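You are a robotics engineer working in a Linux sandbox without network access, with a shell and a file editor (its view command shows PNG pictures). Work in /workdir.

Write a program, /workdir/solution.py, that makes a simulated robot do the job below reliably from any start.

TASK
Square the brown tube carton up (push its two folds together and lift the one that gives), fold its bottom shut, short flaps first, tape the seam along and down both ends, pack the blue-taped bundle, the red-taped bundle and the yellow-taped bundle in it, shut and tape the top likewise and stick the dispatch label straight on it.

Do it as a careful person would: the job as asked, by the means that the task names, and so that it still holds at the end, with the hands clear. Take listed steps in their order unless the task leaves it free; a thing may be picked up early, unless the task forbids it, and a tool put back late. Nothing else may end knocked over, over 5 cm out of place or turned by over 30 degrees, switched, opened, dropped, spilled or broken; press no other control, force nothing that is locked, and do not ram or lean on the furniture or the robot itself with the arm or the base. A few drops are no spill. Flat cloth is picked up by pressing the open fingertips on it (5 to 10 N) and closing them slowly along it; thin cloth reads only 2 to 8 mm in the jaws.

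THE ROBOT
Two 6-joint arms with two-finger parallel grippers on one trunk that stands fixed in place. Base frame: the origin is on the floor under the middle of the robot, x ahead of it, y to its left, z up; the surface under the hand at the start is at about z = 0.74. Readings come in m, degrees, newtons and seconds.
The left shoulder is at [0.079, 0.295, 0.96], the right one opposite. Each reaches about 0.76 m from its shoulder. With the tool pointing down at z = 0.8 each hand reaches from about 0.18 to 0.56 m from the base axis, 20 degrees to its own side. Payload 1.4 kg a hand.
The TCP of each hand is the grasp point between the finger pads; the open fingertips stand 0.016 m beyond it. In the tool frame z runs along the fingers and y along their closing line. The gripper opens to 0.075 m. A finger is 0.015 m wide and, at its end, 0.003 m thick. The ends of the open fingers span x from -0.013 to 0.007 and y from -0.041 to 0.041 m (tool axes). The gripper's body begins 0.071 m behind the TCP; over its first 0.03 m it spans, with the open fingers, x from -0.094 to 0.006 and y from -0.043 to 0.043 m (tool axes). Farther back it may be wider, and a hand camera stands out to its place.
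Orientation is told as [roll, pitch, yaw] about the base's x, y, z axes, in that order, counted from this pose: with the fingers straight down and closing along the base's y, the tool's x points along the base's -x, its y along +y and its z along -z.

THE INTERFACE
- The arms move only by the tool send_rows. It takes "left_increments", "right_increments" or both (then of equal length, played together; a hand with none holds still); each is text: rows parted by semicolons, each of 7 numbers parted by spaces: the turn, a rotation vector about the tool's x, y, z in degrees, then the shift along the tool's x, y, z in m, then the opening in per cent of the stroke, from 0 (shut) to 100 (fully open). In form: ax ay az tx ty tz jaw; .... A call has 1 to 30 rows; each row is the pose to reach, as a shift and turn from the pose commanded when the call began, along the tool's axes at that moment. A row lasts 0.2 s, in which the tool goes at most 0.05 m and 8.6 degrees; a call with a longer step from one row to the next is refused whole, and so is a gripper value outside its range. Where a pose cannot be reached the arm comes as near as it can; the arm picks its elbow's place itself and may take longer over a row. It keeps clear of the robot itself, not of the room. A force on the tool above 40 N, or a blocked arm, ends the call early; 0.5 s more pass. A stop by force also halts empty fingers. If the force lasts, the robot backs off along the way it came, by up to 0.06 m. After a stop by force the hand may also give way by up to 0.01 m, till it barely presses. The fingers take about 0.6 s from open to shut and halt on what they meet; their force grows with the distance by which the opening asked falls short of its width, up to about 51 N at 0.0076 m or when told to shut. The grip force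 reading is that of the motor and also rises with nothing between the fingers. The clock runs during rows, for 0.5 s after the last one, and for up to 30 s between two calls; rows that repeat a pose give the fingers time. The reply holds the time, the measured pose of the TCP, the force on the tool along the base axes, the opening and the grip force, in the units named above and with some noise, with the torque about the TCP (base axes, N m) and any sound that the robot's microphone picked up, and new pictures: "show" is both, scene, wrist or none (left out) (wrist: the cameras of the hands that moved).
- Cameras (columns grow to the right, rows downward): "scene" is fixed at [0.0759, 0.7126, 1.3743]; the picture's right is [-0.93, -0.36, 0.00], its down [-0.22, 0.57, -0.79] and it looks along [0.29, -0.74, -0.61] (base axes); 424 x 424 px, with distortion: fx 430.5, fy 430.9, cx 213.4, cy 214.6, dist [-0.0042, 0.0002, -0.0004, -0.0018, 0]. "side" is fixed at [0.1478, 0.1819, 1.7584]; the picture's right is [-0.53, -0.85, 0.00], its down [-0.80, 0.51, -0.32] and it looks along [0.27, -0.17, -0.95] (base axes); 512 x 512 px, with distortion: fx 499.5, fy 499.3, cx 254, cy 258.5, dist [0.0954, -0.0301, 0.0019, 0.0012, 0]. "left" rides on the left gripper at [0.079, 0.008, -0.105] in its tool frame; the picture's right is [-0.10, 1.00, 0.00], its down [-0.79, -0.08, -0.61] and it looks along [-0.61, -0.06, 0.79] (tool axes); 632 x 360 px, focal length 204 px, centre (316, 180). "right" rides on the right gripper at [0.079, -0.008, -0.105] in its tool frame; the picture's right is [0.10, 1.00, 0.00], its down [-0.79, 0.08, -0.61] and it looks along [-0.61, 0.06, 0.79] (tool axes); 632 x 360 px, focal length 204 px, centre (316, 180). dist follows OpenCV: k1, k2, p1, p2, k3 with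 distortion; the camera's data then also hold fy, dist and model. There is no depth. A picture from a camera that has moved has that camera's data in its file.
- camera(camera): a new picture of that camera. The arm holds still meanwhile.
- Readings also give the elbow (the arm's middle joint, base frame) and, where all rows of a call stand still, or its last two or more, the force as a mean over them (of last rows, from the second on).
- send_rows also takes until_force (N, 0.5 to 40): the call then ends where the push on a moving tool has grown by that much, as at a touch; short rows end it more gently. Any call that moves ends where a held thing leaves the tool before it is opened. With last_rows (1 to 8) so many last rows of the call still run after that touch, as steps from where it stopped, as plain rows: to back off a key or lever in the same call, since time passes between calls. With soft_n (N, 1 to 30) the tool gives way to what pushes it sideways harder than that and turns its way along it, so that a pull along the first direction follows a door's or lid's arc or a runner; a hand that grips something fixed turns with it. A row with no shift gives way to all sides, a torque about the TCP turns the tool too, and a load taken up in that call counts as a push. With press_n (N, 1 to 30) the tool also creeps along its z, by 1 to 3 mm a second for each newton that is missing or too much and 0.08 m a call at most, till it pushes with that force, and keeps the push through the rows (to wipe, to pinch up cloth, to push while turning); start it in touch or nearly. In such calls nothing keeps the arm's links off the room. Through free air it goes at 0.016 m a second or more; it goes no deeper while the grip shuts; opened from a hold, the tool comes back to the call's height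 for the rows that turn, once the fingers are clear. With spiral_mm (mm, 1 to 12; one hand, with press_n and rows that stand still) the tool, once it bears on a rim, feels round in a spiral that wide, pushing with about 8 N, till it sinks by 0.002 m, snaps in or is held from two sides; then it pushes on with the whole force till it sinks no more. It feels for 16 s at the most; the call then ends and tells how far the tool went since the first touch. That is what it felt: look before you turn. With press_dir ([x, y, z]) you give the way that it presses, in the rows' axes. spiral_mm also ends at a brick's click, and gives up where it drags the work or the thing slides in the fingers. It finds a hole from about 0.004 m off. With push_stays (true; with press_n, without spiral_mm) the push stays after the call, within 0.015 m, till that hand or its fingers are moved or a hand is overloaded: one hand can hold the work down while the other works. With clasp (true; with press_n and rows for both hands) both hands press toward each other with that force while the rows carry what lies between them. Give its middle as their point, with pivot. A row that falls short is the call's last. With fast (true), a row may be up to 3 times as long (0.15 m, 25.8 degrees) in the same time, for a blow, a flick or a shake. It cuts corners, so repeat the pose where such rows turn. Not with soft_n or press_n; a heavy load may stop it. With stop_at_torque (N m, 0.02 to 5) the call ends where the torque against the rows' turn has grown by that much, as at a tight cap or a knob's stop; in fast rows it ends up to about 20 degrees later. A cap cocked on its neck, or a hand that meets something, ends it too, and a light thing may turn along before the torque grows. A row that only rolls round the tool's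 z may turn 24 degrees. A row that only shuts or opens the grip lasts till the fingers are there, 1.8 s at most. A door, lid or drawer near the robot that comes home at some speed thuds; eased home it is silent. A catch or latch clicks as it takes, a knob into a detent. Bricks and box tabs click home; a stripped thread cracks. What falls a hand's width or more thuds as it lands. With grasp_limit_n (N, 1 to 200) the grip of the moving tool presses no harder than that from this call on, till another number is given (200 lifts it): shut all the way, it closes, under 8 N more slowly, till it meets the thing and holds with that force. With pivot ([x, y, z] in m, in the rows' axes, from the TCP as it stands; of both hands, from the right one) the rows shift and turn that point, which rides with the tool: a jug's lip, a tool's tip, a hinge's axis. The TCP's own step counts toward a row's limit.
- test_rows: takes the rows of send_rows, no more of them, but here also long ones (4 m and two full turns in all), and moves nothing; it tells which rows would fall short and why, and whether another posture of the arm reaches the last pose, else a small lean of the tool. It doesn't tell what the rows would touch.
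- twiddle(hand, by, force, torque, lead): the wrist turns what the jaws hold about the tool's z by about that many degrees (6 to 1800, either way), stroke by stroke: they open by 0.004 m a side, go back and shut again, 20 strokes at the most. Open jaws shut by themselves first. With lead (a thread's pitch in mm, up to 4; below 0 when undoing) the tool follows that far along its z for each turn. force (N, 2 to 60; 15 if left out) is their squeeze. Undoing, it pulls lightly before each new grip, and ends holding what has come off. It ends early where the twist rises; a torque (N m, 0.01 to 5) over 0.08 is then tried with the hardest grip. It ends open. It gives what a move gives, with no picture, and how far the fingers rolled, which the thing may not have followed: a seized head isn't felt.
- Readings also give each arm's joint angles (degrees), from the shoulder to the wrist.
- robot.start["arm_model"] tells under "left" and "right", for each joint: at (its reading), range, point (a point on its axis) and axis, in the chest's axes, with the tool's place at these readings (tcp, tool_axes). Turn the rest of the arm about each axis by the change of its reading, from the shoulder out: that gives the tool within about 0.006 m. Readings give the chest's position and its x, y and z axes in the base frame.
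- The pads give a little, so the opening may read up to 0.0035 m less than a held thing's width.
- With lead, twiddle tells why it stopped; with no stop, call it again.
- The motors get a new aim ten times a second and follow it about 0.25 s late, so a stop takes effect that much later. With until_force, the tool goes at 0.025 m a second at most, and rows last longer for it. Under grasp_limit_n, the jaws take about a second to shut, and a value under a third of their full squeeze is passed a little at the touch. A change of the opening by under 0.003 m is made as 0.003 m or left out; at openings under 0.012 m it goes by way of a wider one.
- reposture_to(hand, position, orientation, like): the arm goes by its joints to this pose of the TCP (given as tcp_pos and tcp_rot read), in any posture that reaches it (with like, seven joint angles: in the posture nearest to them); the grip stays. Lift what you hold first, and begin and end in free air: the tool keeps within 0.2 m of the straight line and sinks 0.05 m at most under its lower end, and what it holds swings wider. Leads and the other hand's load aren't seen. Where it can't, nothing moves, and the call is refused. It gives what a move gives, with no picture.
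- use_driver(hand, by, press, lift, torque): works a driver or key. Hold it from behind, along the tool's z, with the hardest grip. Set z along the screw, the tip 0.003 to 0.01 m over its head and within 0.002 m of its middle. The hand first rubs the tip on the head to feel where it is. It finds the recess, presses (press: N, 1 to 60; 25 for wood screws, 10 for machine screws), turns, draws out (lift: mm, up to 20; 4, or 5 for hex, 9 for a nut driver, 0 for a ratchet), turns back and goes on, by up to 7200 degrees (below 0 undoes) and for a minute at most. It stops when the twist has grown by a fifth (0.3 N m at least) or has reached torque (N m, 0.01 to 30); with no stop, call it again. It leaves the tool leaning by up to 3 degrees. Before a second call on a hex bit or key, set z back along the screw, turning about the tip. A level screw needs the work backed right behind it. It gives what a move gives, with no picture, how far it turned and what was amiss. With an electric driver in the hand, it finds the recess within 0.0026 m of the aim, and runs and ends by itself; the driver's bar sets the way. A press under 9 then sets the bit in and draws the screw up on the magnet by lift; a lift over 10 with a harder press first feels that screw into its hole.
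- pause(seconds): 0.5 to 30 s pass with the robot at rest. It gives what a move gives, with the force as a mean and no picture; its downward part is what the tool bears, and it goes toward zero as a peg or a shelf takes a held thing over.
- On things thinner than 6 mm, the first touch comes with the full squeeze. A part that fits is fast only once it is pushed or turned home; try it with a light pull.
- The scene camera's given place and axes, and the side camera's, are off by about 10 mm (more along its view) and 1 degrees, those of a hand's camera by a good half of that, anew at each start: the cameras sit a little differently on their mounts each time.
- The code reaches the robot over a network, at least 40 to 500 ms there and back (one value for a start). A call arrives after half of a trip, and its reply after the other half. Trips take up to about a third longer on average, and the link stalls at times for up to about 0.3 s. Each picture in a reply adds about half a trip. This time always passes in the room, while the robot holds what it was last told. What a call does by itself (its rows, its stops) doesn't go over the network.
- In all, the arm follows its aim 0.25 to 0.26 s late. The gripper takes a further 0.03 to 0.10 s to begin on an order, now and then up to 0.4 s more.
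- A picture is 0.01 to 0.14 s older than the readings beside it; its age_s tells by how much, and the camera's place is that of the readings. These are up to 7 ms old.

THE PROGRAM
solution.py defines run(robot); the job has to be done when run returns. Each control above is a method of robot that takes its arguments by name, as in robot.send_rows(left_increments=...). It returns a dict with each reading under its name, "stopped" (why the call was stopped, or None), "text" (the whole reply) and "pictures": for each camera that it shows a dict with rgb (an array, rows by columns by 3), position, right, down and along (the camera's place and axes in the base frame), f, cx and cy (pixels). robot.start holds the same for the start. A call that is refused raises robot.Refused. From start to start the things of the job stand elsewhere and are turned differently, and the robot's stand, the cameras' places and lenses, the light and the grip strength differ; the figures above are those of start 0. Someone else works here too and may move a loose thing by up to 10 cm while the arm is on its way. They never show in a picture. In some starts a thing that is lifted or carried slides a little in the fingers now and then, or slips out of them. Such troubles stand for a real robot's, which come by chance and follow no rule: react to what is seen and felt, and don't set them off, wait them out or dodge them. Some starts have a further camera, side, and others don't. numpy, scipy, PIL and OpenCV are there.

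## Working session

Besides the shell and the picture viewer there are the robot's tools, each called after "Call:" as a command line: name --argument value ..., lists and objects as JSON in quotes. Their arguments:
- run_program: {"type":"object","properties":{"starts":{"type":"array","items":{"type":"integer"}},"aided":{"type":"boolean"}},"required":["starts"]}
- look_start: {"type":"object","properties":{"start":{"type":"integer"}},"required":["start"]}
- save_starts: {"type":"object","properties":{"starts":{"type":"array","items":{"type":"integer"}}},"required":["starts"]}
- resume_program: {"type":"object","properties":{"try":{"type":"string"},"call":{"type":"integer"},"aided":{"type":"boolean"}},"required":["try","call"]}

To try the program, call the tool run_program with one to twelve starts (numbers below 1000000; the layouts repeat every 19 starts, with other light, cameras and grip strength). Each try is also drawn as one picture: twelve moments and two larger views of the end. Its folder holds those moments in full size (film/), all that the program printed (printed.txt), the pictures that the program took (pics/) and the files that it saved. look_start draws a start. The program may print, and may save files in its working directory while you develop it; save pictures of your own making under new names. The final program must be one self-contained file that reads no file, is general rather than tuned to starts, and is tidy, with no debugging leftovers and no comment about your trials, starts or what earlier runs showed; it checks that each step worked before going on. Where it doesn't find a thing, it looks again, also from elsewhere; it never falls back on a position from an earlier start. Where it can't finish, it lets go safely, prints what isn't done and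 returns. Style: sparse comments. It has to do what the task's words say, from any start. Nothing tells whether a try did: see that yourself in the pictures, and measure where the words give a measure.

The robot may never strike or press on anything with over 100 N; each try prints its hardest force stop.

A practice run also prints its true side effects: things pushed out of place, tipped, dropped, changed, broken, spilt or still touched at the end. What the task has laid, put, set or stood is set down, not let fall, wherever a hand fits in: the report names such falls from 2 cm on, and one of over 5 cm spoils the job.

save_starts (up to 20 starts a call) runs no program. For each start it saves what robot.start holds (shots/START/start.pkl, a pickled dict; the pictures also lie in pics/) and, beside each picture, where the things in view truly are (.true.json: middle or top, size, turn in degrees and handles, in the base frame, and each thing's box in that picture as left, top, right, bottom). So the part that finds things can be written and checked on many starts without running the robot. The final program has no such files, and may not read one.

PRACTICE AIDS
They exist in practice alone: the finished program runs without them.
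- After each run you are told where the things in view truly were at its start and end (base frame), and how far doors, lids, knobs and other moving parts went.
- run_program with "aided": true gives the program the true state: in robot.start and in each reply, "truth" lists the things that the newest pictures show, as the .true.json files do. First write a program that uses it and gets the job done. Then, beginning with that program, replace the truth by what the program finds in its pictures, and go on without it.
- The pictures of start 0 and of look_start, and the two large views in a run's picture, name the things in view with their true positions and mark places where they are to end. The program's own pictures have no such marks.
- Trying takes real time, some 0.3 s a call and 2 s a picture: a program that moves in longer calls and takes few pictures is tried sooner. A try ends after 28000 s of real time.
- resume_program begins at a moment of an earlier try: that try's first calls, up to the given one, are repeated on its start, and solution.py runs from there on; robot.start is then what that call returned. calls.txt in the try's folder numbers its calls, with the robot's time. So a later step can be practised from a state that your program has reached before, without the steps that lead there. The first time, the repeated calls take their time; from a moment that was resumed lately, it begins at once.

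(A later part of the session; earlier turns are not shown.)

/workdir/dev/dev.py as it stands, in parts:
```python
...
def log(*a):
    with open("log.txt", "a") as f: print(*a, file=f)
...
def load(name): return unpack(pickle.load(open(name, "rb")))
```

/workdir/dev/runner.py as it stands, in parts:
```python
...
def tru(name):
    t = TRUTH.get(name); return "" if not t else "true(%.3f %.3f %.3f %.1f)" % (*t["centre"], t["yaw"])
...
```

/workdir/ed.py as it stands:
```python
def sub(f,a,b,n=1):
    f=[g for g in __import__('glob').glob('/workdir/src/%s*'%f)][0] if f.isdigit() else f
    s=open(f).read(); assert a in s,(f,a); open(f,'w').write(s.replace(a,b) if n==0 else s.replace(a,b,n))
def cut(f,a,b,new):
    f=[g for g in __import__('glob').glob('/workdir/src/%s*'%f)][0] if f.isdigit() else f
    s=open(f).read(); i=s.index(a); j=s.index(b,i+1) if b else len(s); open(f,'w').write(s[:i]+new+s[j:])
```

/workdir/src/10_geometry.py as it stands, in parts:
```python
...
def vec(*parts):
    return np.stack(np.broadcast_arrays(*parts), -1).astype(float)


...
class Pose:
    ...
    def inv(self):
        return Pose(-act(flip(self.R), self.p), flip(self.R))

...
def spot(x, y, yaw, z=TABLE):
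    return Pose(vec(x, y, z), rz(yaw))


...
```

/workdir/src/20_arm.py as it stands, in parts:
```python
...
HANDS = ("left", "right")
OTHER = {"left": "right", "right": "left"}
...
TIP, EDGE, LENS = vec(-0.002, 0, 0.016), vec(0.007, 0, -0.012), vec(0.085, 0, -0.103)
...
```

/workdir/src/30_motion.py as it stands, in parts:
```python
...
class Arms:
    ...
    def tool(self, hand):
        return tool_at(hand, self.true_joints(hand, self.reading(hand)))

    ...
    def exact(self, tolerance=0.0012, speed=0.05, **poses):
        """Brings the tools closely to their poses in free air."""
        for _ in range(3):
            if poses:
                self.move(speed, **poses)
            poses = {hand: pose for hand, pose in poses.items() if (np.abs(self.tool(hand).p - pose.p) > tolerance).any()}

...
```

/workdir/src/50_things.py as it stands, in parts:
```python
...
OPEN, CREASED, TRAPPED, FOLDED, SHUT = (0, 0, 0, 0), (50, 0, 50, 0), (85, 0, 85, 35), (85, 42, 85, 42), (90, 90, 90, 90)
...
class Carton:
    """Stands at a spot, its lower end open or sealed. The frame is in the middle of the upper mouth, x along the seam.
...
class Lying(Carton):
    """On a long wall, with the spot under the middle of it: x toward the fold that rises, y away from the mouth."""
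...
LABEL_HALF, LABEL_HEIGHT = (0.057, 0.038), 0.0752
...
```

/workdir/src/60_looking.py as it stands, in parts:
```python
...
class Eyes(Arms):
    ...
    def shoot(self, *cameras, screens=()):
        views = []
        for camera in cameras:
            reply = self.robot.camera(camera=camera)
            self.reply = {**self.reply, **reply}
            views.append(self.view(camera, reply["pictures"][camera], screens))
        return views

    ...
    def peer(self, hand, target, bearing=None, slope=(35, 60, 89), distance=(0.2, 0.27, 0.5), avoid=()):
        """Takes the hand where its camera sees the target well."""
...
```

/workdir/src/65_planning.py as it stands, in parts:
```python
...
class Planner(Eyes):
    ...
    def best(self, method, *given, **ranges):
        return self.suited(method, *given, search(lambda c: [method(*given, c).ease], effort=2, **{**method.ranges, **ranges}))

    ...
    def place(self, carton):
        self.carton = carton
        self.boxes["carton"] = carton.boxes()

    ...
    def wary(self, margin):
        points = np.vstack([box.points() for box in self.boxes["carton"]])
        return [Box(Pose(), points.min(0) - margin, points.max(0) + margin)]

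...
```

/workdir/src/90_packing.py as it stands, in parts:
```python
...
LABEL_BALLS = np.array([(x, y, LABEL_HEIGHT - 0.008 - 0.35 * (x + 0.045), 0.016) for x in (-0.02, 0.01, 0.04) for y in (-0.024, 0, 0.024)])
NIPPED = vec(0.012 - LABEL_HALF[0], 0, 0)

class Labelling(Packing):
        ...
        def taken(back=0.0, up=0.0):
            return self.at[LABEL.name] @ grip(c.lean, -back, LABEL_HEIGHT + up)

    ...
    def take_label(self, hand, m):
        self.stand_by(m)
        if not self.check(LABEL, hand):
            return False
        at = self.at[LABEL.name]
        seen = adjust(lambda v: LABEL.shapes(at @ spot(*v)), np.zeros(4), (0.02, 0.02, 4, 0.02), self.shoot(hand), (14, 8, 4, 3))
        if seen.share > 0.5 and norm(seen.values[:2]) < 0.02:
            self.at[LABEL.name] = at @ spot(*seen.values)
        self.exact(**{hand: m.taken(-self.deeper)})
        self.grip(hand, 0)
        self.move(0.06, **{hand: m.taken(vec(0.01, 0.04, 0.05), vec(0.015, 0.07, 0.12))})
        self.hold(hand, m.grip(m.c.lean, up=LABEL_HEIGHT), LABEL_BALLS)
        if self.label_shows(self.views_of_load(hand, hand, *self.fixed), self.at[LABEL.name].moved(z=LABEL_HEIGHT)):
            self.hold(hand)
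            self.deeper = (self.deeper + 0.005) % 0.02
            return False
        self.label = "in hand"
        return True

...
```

```bash
cd /workdir; ls runs/146_start98 | head -30; ls runs/146_start98/pics | awk -F_ '$1>=825 && $1<=900' | head -40; cat mont.py | head -30; cat dev/runner.py | head -80
```

```text
calls.txt
ck_0.pkl
ck_100.pkl
ck_1001.pkl
ck_1009.pkl
ck_1019.pkl
ck_113.pkl
ck_138.pkl
ck_158.pkl
ck_171.pkl
ck_182.pkl
ck_194.pkl
ck_214.pkl
ck_234.pkl
ck_251.pkl
ck_256.pkl
ck_264.pkl
ck_294.pkl
ck_299.pkl
ck_307.pkl
ck_336.pkl
ck_350.pkl
ck_370.pkl
ck_401.pkl
ck_469.pkl
ck_483.pkl
ck_49.pkl
ck_499.pkl
ck_515.pkl
ck_538.pkl
855_right.json
855_right.png
856_scene.json
856_scene.png
857_side.json
857_side.png
858_left.json
858_left.png
859_scene.json
859_scene.png
860_side.json
860_side.png
864_left.json
864_left.png
865_scene.json
865_scene.png
866_side.json
866_side.png
867_left.json
867_left.png
875_left.json
875_left.png
877_right.json
877_right.png
878_scene.json
878_scene.png
879_side.json
879_side.png
883_left.json
883_left.png
884_scene.json
884_scene.png
885_side.json
885_side.png
889_left.json
889_left.png
890_scene.json
890_scene.png
891_side.json
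891_side.png
import sys, cv2, numpy as np
def mont(files, out, cols=3, scale=1.0, crop=None, label=True):
    ims=[]
    for f in files:
        im=cv2.imread(f) if isinstance(f,str) else f
        if crop: im=im[crop[1]:crop[3],crop[0]:crop[2]]
        im=cv2.resize(im,None,fx=scale,fy=scale,interpolation=cv2.INTER_CUBIC if scale>1 else cv2.INTER_AREA)
        if label and isinstance(f,str):
            t='/'.join(f.split('/')[-3:]).replace('pics/','').replace('.png','')
            cv2.putText(im,t,(3,14),0,0.45,(0,0,0),3);cv2.putText(im,t,(3,14),0,0.45,(0,255,255),1)
        ims.append(im)
    h=max(i.shape[0] for i in ims);w=max(i.shape[1] for i in ims)
    rows=(len(ims)+cols-1)//cols
    o=np.zeros((rows*h,cols*w,3),np.uint8)
    for k,i in enumerate(ims): o[k//cols*h:k//cols*h+i.shape[0],k%cols*w:k%cols*w+i.shape[1]]=i
    cv2.imwrite(out,o)
if __name__=='__main__':
    mont(sys.argv[4:],sys.argv[1],int(sys.argv[2]),float(sys.argv[3]))
import traceback, os, re
def sp(P): return "(%.3f %.3f %.1f)" % (*P.p[:2], P.yaw)
def sc(c): return "%s%s c%.0f f%s" % (type(c).__name__[0], sp(c.at), c.corner, np.round(c.flaps).astype(int))
def tru(name):
    t = TRUTH.get(name); return "" if not t else "true(%.3f %.3f %.3f %.1f)" % (*t["centre"], t["yaw"])
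BEFORE = {}
def changes():
    out = []
    for n, t in sorted(TRUTH.items()):
        if "now" in t and "back wall" not in n and "right wall" not in n: k, v = "".join(w[0] for w in n.split()[3:5]), np.array([t["now"]]); lim = 1.5
        elif "yaw" in t and "inside" not in n and "leaflet" not in n: k, v = n.split()[-1][:3] if "bundle" not in n else n[0], np.array([*np.multiply(t["centre"], 1000), 2 * t["yaw"]]); lim = 2
        else: continue
        if k not in BEFORE or np.abs(BEFORE[k] - v).max() > lim:
            BEFORE[k] = v; out.append(k + ("%.0f" % v[0] if len(v) == 1 else "(%.0f %.0f %.0f %.0f)" % (*v[:3], v[3] / 2)))
    return " ".join(out)
def overlay(name, views, shapes):
    ims = []
    for v in views:
        im = np.uint8(np.clip((v.raw * v.gain)[..., ::-1], 0, 255)).copy()
        for col, sol in shapes:
            s = outline(v, sol)
            if len(s):
                for p in v.project(between(np.vstack(sol), s)): cv2.circle(im, tuple(np.round(p).astype(int)), 1, (0, 255, 0), -1)
        ims.append(cv2.resize(im, None, fx=360 / im.shape[0], fy=360 / im.shape[0]))
    cv2.imwrite(name + ".jpg", np.hstack(ims))
def instrument(job, robot):
    cls = type(job); last = {}
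    def wrap_(name, before=None, after=None):
        f = getattr(cls, name)
        def g(self, *a, **k):
            if before: before(name, a, k)
            t = time.process_time()
            try: r = f(self, *a, **k)
            except Trouble as e:
                if not getattr(e, "seen", 0): log("%4d  TROUBLE in %s: %s" % (robot.n, name, str(e)[:60])); e.seen = 1
                raise
            if after: after(name, a, r, time.process_time() - t)
            return r
        setattr(cls, name, g)
    def checkpoint(name, a, k):
        log("%4d %s %s  t=%.0f" % (robot.n, name.upper(), " ".join(sp(x) if isinstance(x, Pose) else getattr(x, "name", str(x)[:20]) for x in a), robot.t))
        save("ck_%d.pkl" % robot.n, state_of(job))
    def shot(name, a, r, t): last.setdefault("v", []).extend(r)
    def fresh(name, a, k): last["v"] = []
    def fitted(name, a, r, t): last["fit"] = r; last.setdefault("shares", []).append(float(round(r.share, 2)))
    def seen(name, a, r, t):
        log("%4d   %s %s %s share %s n %d %s" % (robot.n, name, r, sc(job.carton), last.pop("shares")[-8:], last["fit"].matched, tru("brown tube carton")))
        overlay("o_%04d" % robot.n, last["v"][-4:], job.carton.shapes()); save("v_%d.pkl" % robot.n, plain(last["v"]))
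    def checked(name, a, r, t):
        n = {"label": "dispatch label", "tape gun": "blue tape gun"}.get(a[0].name, a[0].name.replace(" ", "-taped "))
        log("%4d   %s %s %s %s %s" % (robot.n, name, a[0].name, r, sp(job.at[a[0].name]), tru(n)))
        overlay("o_%04d" % robot.n, last["v"][-4:], a[0].shapes(job.at[a[0].name]))
    def gripped(name, a, r, t):
        th = a[0]; at = job.tool(th.hand) @ job.grips[th.name].inv(); n = {"tape gun": "blue tape gun"}.get(th.name, th.name.replace(" ", "-taped "))
        log("%4d   grip %s %s share %.2f n %d est %s %s tilt %s" % (robot.n, th.name, np.round(r.values * (1000, 1000, 1000, 1, 1, 1), 1), r.share, r.matched, np.round(at @ vec(0, 0, 0.029 if th is GUN else 0.0175), 3), tru(n), TRUTH.get(n, {}).get("tilt")))
        overlay("o_%04d" % robot.n, last["v"][-4:], th.shapes(at))
    def result(name, a, r, t): log("%4d   %s %s" % (robot.n, name, sp(r) if isinstance(r, Pose) else (np.round(r.values, 3), round(r.share, 2)) if hasattr(r, "values") else r), tru("dispatch label") if "label" in name else "")
    adjust_ = adjust
    def adjusted(*a, **k): r = adjust_(*a, **k); last["fits"] = last.get("fits", [])[-4:] + [r]; return r
    globals()["adjust"] = adjusted; check_grip = cls.check_grip
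    def regripped(self, th, *h):
        try: return check_grip(self, th, *h)
        except Trouble:
            log("%4d   fits %s" % (robot.n, [(np.round(r.values * (1000, 1000, 1000, 1, 1, 1))[::2].tolist(), round(float(r.share), 2), int(r.matched)) for r in last["fits"] if len(r.values) == 6])); save("v_%d.pkl" % robot.n, plain(last["v"])); save("ck_%d.pkl" % robot.n, state_of(job)); raise
    cls.check_grip = regripped
    wrap_("check_grip", fresh, gripped)
    for name in ("taped", "shows_inside", "label_shows", "label_in_hand"): wrap_(name, None, result)
    def planned(name, a, r, t): log("%4d   plan %s %.0f [%s] %.1fs" % (robot.n, a[0].__name__, r.ease, " ".join("%s=%.3g" % kv for kv in vars(r.c).items() if kv[0] != "ease"), t))
    def spotted(name, a, r, t): log("%4d   spot %s %.0f %.1fs" % (robot.n, sp(r[0]), r[1], t))
    send = cls.send
    def told(self, rows, again=2, **o):
        count = len(next(iter(rows.values()))); step = (CHUNK if last.get("drawing") or not TAPE_ONLY else 0) or count
        for i in range(0, count, step):
            try: send(self, {h: r[i:i + step] for h, r in rows.items()}, again, **o, **(dict(show=SHOW) if CHUNK and SHOW and not last.get("going") else {}))
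            finally:
                for th in (GUN, *BUNDLES):
                    t = TRUTH.get({"tape gun": "blue tape gun"}.get(th.name, th.name.replace(" ", "-taped ")))
                    if th.name not in self.grips or not t or t["n"] != robot.n: last.pop(th.name, 0) if th.name not in self.grips else 0; continue
                    p = 1000 * (self.tool(th.hand).inv() @ np.array(t["centre"])); w = 1000 * self.width(th.hand)
                    p0, w0 = last.setdefault(th.name, (p, w))
```

```bash
cd /workdir; ls runs/146_start98/pics | awk -F_ '$1>=831 && $1<=850' | grep png; ./py mont.py v/a.png 2 1.3 runs/146_start98/pics/$(ls runs/146_start98/pics | awk -F_ '$1>=831 && $1<=900' | grep left.png | sed -n 1p) runs/146_start98/pics/$(ls runs/146_start98/pics | awk -F_ '$1>=831 && $1<=900' | grep left.png | sed -n 2p); sed -n 838,845p runs/146_start98/calls.txt | cut -c1-260; sed -n 80,140p dev/runner.py | cut -c1-330
```

```text
838 1443.2 s send_rows
839 1444.0 s send_rows
840 1445.0 s send_rows
841 1445.8 s reposture_to
842 1447.9 s send_rows
843 1448.7 s reposture_to
844 1451.5 s send_rows
845 1451.6 s camera
                    p0, w0 = last.setdefault(th.name, (p, w))
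                    if 1.5 < abs(w - w0) < 6 or w < 10: log("%4d   SLID %s %s w%.1f -> %s w%.1f" % (robot.n, th.name, p0.round(), w0, p.round(), w)); last[th.name] = (p, w)
                if VERBOSE and last.get("drawing") and GUN.name in self.grips:
                    g, b = TRUTH["blue tape gun"], dict(TRUTH["brown tube carton"]); b["top"] = min([b["centre"] + rz(b["yaw"]) @ (0, s, 0) for s in (0.0818, -0.0818)], key=lambda p: norm(p - self.carton.at.p)); est = self.tool("right") @ self.grips[GUN.name].inv()
                    n = est.R[:, 2]; v = np.subtract(g["centre"], g["handles"][0]); v = unit(v - n * (v @ n)); R = np.column_stack([v, np.cross(n, v), n]) @ rz(-10.38)
                    F = spot(*b["top"][:2], self.carton.at.yaw + wrap(b["yaw"] - self.carton.at.yaw, 180), self.carton.frame.p[2]); G = F.inv() @ Pose(g["centre"], R); E = self.carton.frame.inv() @ est
                    hh = lambda G: np.degrees(np.arctan2(-G.R[2, 0], -G.R[0, 0]))
                    log("%4d     true %s h%.0f n%s | est %s h%.0f | f%s" % (robot.n, np.round(1000 * (G @ ROLLER)).astype(int), hh(G), np.round(np.degrees(G.R[::2, 2])).astype(int), np.round(1000 * (E @ NOSE)).astype(int), hh(E),
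                        np.round(F.R.T @ self.felt("right", self.grips[GUN.name].inv() @ NOSE), 1)), "l%s %s r%s" % (np.round(1000 * (F.inv() @ self.tool("left") @ TIP)).astype(int), np.round(F.R.T @ self.felt("left"), 1), np.round(F.R.T @ self.reply["right_force"], 1)), re.sub(r"gun\(.*?\)", "", changes()))
                elif VERBOSE and not last.get("going"):
                    log("%4d     " % robot.n + " ".join("%s%s f%s r%.0f w%.1f" % (h[0].upper(), "[%.0f %.0f %.1f]" % tuple(1000 * (self.tool(h) @ TIP)), np.round(self.felt(h), 1), norm(self.reply[h + "_force"]), 1000 * self.width(h)) for h in rows),
                        changes())
    cls.send = told; go = cls.go
    def going(self, *a, **k):
        last["going"] = 1
        try: go(self, *a, **k)
        finally: last["going"] = 0
    cls.go = going
    draw = cls.draw
    def drawing(self, *a, **k):
        last["drawing"] = 1
        try: return draw(self, *a, **k)
        finally: last["drawing"] = 0
    cls.draw = drawing
    for name in CHECKPOINTS:
        if hasattr(cls, name): wrap_(name, checkpoint)
    def surveyed(name, a, r, t): log("  ".join("%s %s" % (n, sp(p)) for n, p in job.at.items()))
    def keep(name, a, r, t): save("v_survey.pkl", plain(a[0]))
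    def spied(name, a, r, t): save("v_survey.pkl", plain(a[1])) if "footing" not in vars(job) and a[0] is LEAFLET or a[0].name not in job.at and r is None else 0
    wrap_("survey", None, surveyed); wrap_("map_table", None, keep); wrap_("spy", None, spied); wrap_("shoot", None, shot); wrap_("fit", None, fitted); wrap_("inspect", fresh, seen); wrap_("locate", fresh, seen)
    wrap_("check", fresh, checked); wrap_("best", None, planned); wrap_("best_spot", None, spotted); wrap_("go"); wrap_("stand_by"); wrap_("move")
TAPE_ONLY = 1
CHECKPOINTS = "lay_tape survey park open_up slide crack square stand crease trap roll_in haul flatten spread turn_gun tape shift topple put_in stick take_label lay_label wipe free_hands drag finish".split()
def run(robot):
    _, STAGES, FIRST, STATE = min(CASES, key=lambda c: abs(c[0] - robot.start['time_s']))
    robot = Spy(robot, FIRST); job = JOB(robot)
    if STATE: job.__dict__.update(unpack(pickle.loads(zlib.decompress(base64.b64decode(STATE)))))
    instrument(job, robot); t = time.process_time()
    try:
        for stage in STAGES:
            log("%4d == %s" % (robot.n, stage)); save("ck_%d.pkl" % robot.n, state_of(job)); exec(stage if "(" in stage else "job.%s()" % stage)
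    except Trouble as e: print("TROUBLE", stage, e)
    except Exception: print(traceback.format_exc()[-900:])
    log("%4d END t=%.0f cpu=%.0f MB=%.0f" % (robot.n, robot.t, time.process_time() - t, __import__("resource").getrusage(0).ru_maxrss / 1e3)); save("ck_%d.pkl" % robot.n, state_of(job)); save("truth.pkl", TRUTH)
```

View /workdir/v/a.png

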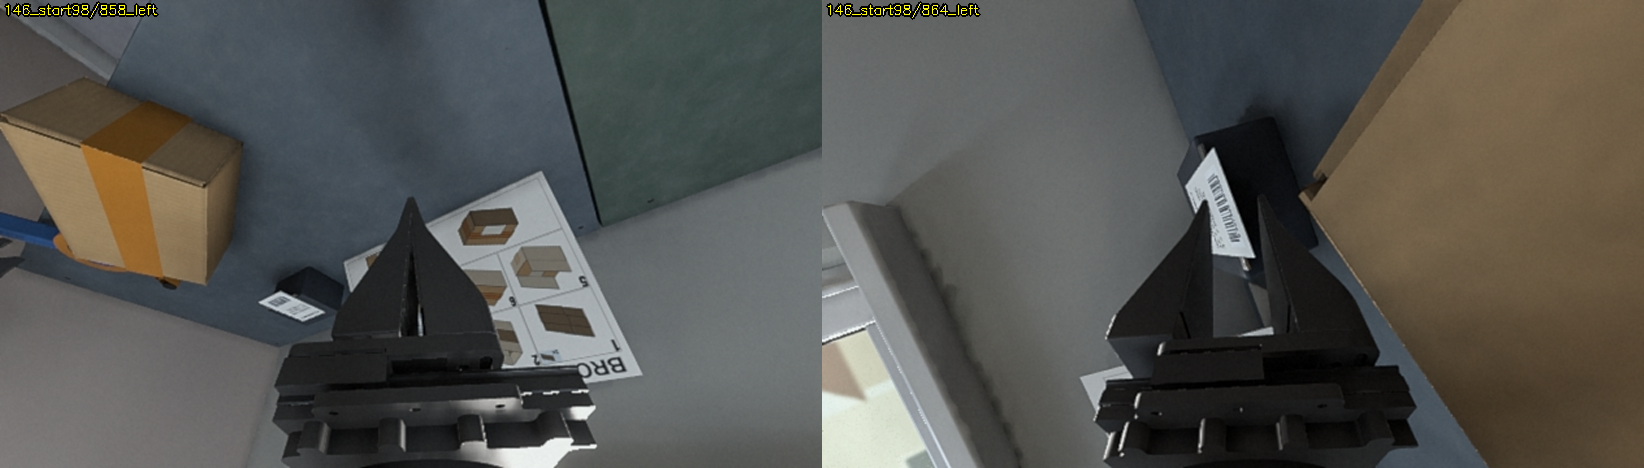

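```bash
cd /workdir; cat > p.py <<'E'
import cv2, numpy as np, glob
fs=sorted(glob.glob('runs/146_start98/pics/*_left.png'), key=lambda f:int(f.split('/')[-1].split('_')[0]))
fs=[f for f in fs if 864<=int(f.split('/')[-1].split('_')[0])<=960]
print([f.split('/')[-1] for f in fs])
ims=[]
for f in fs[:8]:
    im=cv2.imread(f)[60:260,200:440].astype(float)/255
    im=np.uint8(255*np.clip(im,0,1)**0.5)
    ims.append(cv2.resize(im,None,fx=2,fy=2,interpolation=cv2.INTER_CUBIC))
cv2.imwrite('v/a.png',np.vstack([np.hstack(ims[:4]),np.hstack(ims[4:8])]))
E
./py p.py; python3 - <<'E'
import json,glob
f=glob.glob('/workdir/shots/0/*side*.true.json')+glob.glob('/workdir/shots/0/pics/*side*.true.json')
d=json.load(open(f[0]))
for t in (d if isinstance(d,list) else d.get('things',d)):
    if 'label' in str(t): print(t if isinstance(d,list) else (t,d[t]))
E
```

```text
['864_left.png', '867_left.png', '875_left.png', '883_left.png', '889_left.png', '896_left.png', '903_left.png', '910_left.png', '913_left.png', '920_left.png', '928_left.png', '934_left.png', '939_left.png', '942_left.png', '950_left.png', '958_left.png']Traceback (most recent call last):
  File "<stdin>", line 5, in <module>
TypeError: unhashable type: 'dict'
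```

View /workdir/v/a.png

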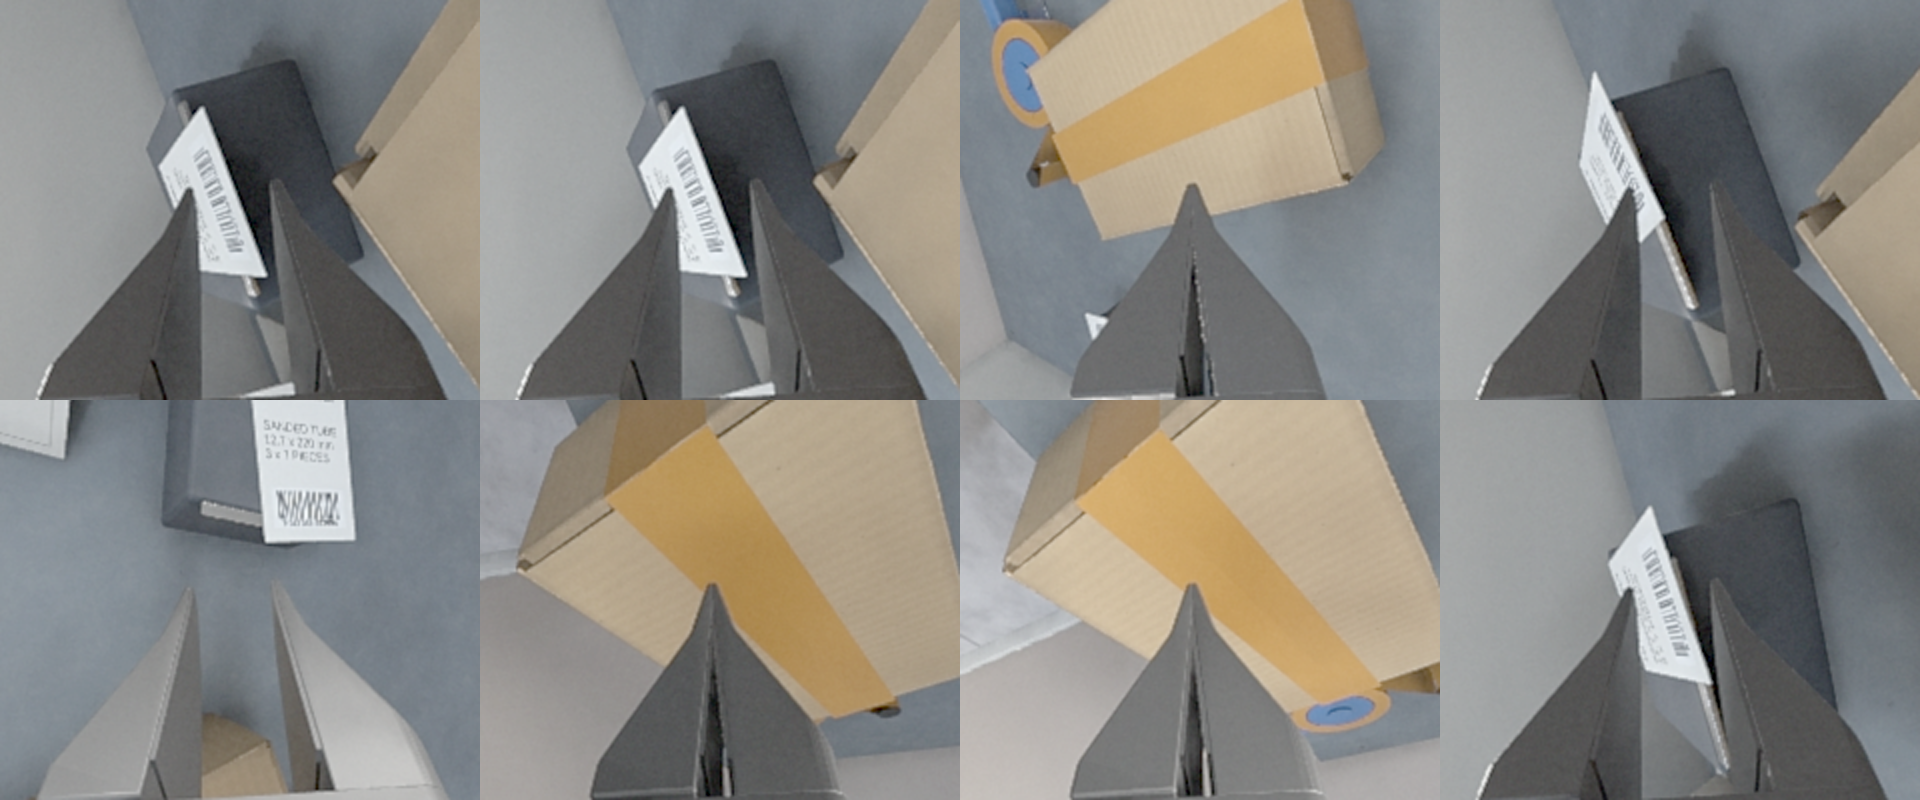

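```bash
cd /workdir; cat go.py; cat dev/dev.py | cut -c1-220; grep -n "^TIP\|^LENS\|^EDGE\|^STROKE\|^FINGERS" src/*.py; sed -n 1,60p src/20_arm.py | cut -c1-200 | tail -45; ls runs | tail -3; ls exp | tail -5
```

```text
"""go.py 'stage;stage' [TRY CALL] ['stage;stage' TRY CALL ...]: builds a dev solution.py"""
import os,sys,glob,base64,zlib,re,py_compile
ALL='survey;clear_table;square_up;stand_up;close;turn_over;job.stand_up(job.packing);pack;close;stick;finish'
def stages(s):
    s=s.replace('ALL',ALL)
    for k in range(12,0,-1): s=s.replace('FROM%d'%k,';'.join(ALL.split(';')[k:]))
    return s.split(';')
src=''.join(open(f).read() for f in sorted(glob.glob('src/*.py'))); job=re.findall(r'^class (\w+)',src,re.M)[-1]
a=sys.argv[1:]; cases=[]
if len(a)==1: cases=[(0.0,stages(a[0]),0,'')]
for s,run,call in zip(a[::3],a[1::3],a[2::3]):
    t=[float(l.split()[1]) for l in open('runs/%s/calls.txt'%run) if l.split()[0]==call][0]
    cases.append((t,stages(s),int(call),base64.b64encode(zlib.compress(open(glob.glob('runs/%s/**/ck_%s.pkl'%(run,call),recursive=True)[0],'rb').read())).decode()))
open('solution.py','w').write(src+open('dev/dev.py').read()+open('dev/runner.py').read()+(open(os.environ['EXP']).read() if 'EXP' in os.environ else '')+'VERBOSE=%s\nCHUNK=%s\nSHOW=%r\n'%(os.environ.get('V',1),os.environ.get('CHUNK',0),os.environ.get('SHOW',''))+'JOB=%s\nCASES=%r\n'%(job,cases))
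py_compile.compile('solution.py',doraise=True)


# ======================= development aids
import pickle, time, sys, zlib, base64
np.set_printoptions(precision=3, suppress=True, linewidth=200)
TRUTH = {}
STD = ("time_s", "left_", "right_", "chest ", "left joints allow", "right joints allow", "stops so far", "taken")
class Spy:
    def __init__(self, robot, n=0):
        self.r = robot; self.start = robot.start; self.Refused = robot.Refused; self.n = n; self.t = 0; self.eat(robot.start)
    def eat(self, r):
        t = r.get("truth") or []
        if isinstance(t, dict): t = t.get("things", t)
        for x in t: TRUTH[x["name"]] = dict(x, n=self.n)
        self.t = r.get("time_s", self.t)
    def __getattr__(self, name):
        f = getattr(self.r, name)
        def g(**kw):
            self.n += 1
            try: r = f(**kw)
            except self.Refused as e: log("   <%d %s> REFUSED %s" % (self.n, name, e)); raise
            self.eat(r)
            extra = [l for l in r["text"].split("\n") if l and not l.startswith(STD)]
            if extra: log("   <%d %s> %s" % (self.n, name, " | ".join(extra)[:130]))
            return r
        return g
def log(*a):
    with open("log.txt", "a") as f: print(*a, file=f)
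def show(P):
    return "(%.4f %.4f %.4f|%.1f)" % (*P.p, P.yaw)
def state_of(job):
    return {k: v for k, v in job.__dict__.items() if k not in ("robot", "reply", "first_views", "views")}
def plain(views):
    return [{k: v for k, v in view.__dict__.items() if k not in ("rgb", "tints", "front")} for view in views]
def pack(o):
    if isinstance(o, (Pose, Box)) or type(o).__name__ in ("Carton", "Lying"): return ("@", type(o).__name__, pack(o.__dict__))
    if isinstance(o, dict): return {k: pack(v) for k, v in o.items()}
    if isinstance(o, list): return [pack(v) for v in o]
    return o
def unpack(o):
    if isinstance(o, tuple) and len(o) == 3 and isinstance(o[0], str) and o[0] == "@":
        x = object.__new__(globals()[o[1]]); x.__dict__.update(unpack(o[2])); return x
    if isinstance(o, dict): return {k: unpack(v) for k, v in o.items()}
    if isinstance(o, list): return [unpack(v) for v in o]
    return o
def save(name, o): pickle.dump(pack(o), open(name, "wb"))
def load(name): return unpack(pickle.load(open(name, "rb")))
src/20_arm.py:12:STROKE = 0.075
src/20_arm.py:15:TIP, EDGE, LENS = vec(-0.002, 0, 0.016), vec(0.007, 0, -0.012), vec(0.085, 0, -0.103)
src/20_arm.py:104:FINGERS, GRIPPER = 2 * len(FINGER), 2 * len(FINGER) + len(HAND)

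STIFFNESS = np.radians([80, 80, 80, 11, 10, 10])
FRICTION_LAG = vec(0.2, 0.42, 0.1, 0.15, 0.17, 0.18)
LAG_SPREAD = vec(0.25, 0.45, 0.3, 0.3, 0.3, 0.3)
MOST_BEYOND = vec(0.115, 21.0)
LINK_GIVE = vec(0, 0.03, 0.02, 0.42, 0.45, 0.4)


def aim(yaw, lean=0.0, roll=0.0):
    """Fingers down with the camera behind them, leant toward the heading yaw, then rolled about themselves."""
    return rz(yaw) @ ry(-lean) @ DOWN @ rz(roll)


def with_point(point, place, R):
    """The tool's pose that has one of its points at a place."""
    return Pose(place - act(R, point), R)


def forward(hand, q):
    """The tool's pose, and a point and the axis of each joint."""
    R1 = rz(q[..., 0])
    R3 = R1 @ ry(q[..., 1] + q[..., 2] - 90)
    R4 = R3 @ ry(q[..., 3])
    R = R4 @ rz(q[..., 4]) @ rx(q[..., 5]) @ ry(90)
    shoulder = ROOT[hand] + 0.02 * R1[..., 0]
    elbow = shoulder + UPPER * (R1 @ ry(q[..., 1]))[..., 2]
    knuckle = elbow + R3 @ vec(0.245, 0, 0.06)
    wrist = knuckle + WRIST_LINK * R4[..., 0]
    points = np.stack([shoulder - 0.02 * R1[..., 0], shoulder, elbow, knuckle, wrist, wrist], -2)
    axes = np.stack([R1[..., 2], R1[..., 1], R1[..., 1], R1[..., 1], R4[..., 2], R[..., 2]], -2)
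    return Pose(wrist + R @ WRIST_TO_TCP, R), points, axes


def tool_at(hand, q):
    return forward(hand, q)[0]


def solve(hand, pose):
    """The joint angles for a pose, and the reach that is left."""
    wx, wy, wz = np.moveaxis(pose.p - pose.R @ WRIST_TO_TCP - ROOT[hand], -1, 0)
    q1 = np.arctan2(wy, wx)
    c, s = np.cos(q1), np.sin(q1)
    across = [c * pose.R[..., 1, k] - s * pose.R[..., 0, k] for k in range(3)]
    pitch = np.arctan2(-pose.R[..., 2, 2], c * pose.R[..., 0, 2] + s * pose.R[..., 1, 2])
    r = np.hypot(wx, wy) - 0.02 - WRIST_LINK * np.cos(pitch)
146_start97
146_start98
146_start99
up2.py
up3.py
up4.py
up5.py
x.py
```

```bash
cd /workdir; cp -r src old/src_147pre; cat > e1.py <<'E'
from ed import *
sub('90','NIPPED = vec(0.012 - LABEL_HALF[0], 0, 0)','NIPPED = vec(0.008 - LABEL_HALF[0], 0, 0)')
sub('90','''        self.exact(**{hand: m.taken(-self.deeper)})
        self.grip(hand, 0)
''','''        self.exact(**{hand: m.taken(-self.deeper, 0.002)})
        self.grip(hand, 0)
''')
E
./py e1.py; cat > exp/lb.py <<'E'

def label_test(job, robot):
    job.place(Lying(job.at["carton"], 2))
    fake = Carton(spot(0.44, -0.03, 150), 90, SHUT, True)
    hand = max(HANDS, key=lambda hand: job.best(job.labelling, fake, hand).ease)
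    m = job.best(job.labelling, fake, hand)
    job.deeper, job.label = 0.0, "on feeder"
    grip = job.grip
    def shown(h, jaw, force=200):
        if jaw == 0:
            job.peer(OTHER[h], job.tool(h) @ TIP, slope=(20, 40, 89), distance=(0.14, 0.17, 0.5), avoid=job.wary(0.03))
            job.shoot(h, OTHER[h]); at = job.at["label"]
            log("   before", np.round(1000 * (at.inv() @ job.tool(h) @ TIP - vec(-LABEL_HALF[0], 0, LABEL_HEIGHT)), 1), "z", at.p[2].round(4))
        grip(h, jaw, force)
        if jaw == 0:
            job.shoot(h, OTHER[h])
            log("   after ", np.round(1000 * (at.inv() @ job.tool(h) @ TIP - vec(-LABEL_HALF[0], 0, LABEL_HEIGHT)), 1))
    job.grip = shown
    try: log("   TOOK", job.take_label(hand, m), tru("dispatch label"))
    finally: del job.grip
E
EXP=exp/lb.py python3 go.py 'survey;label_test(job, robot)'
```

```text
(no output)
```

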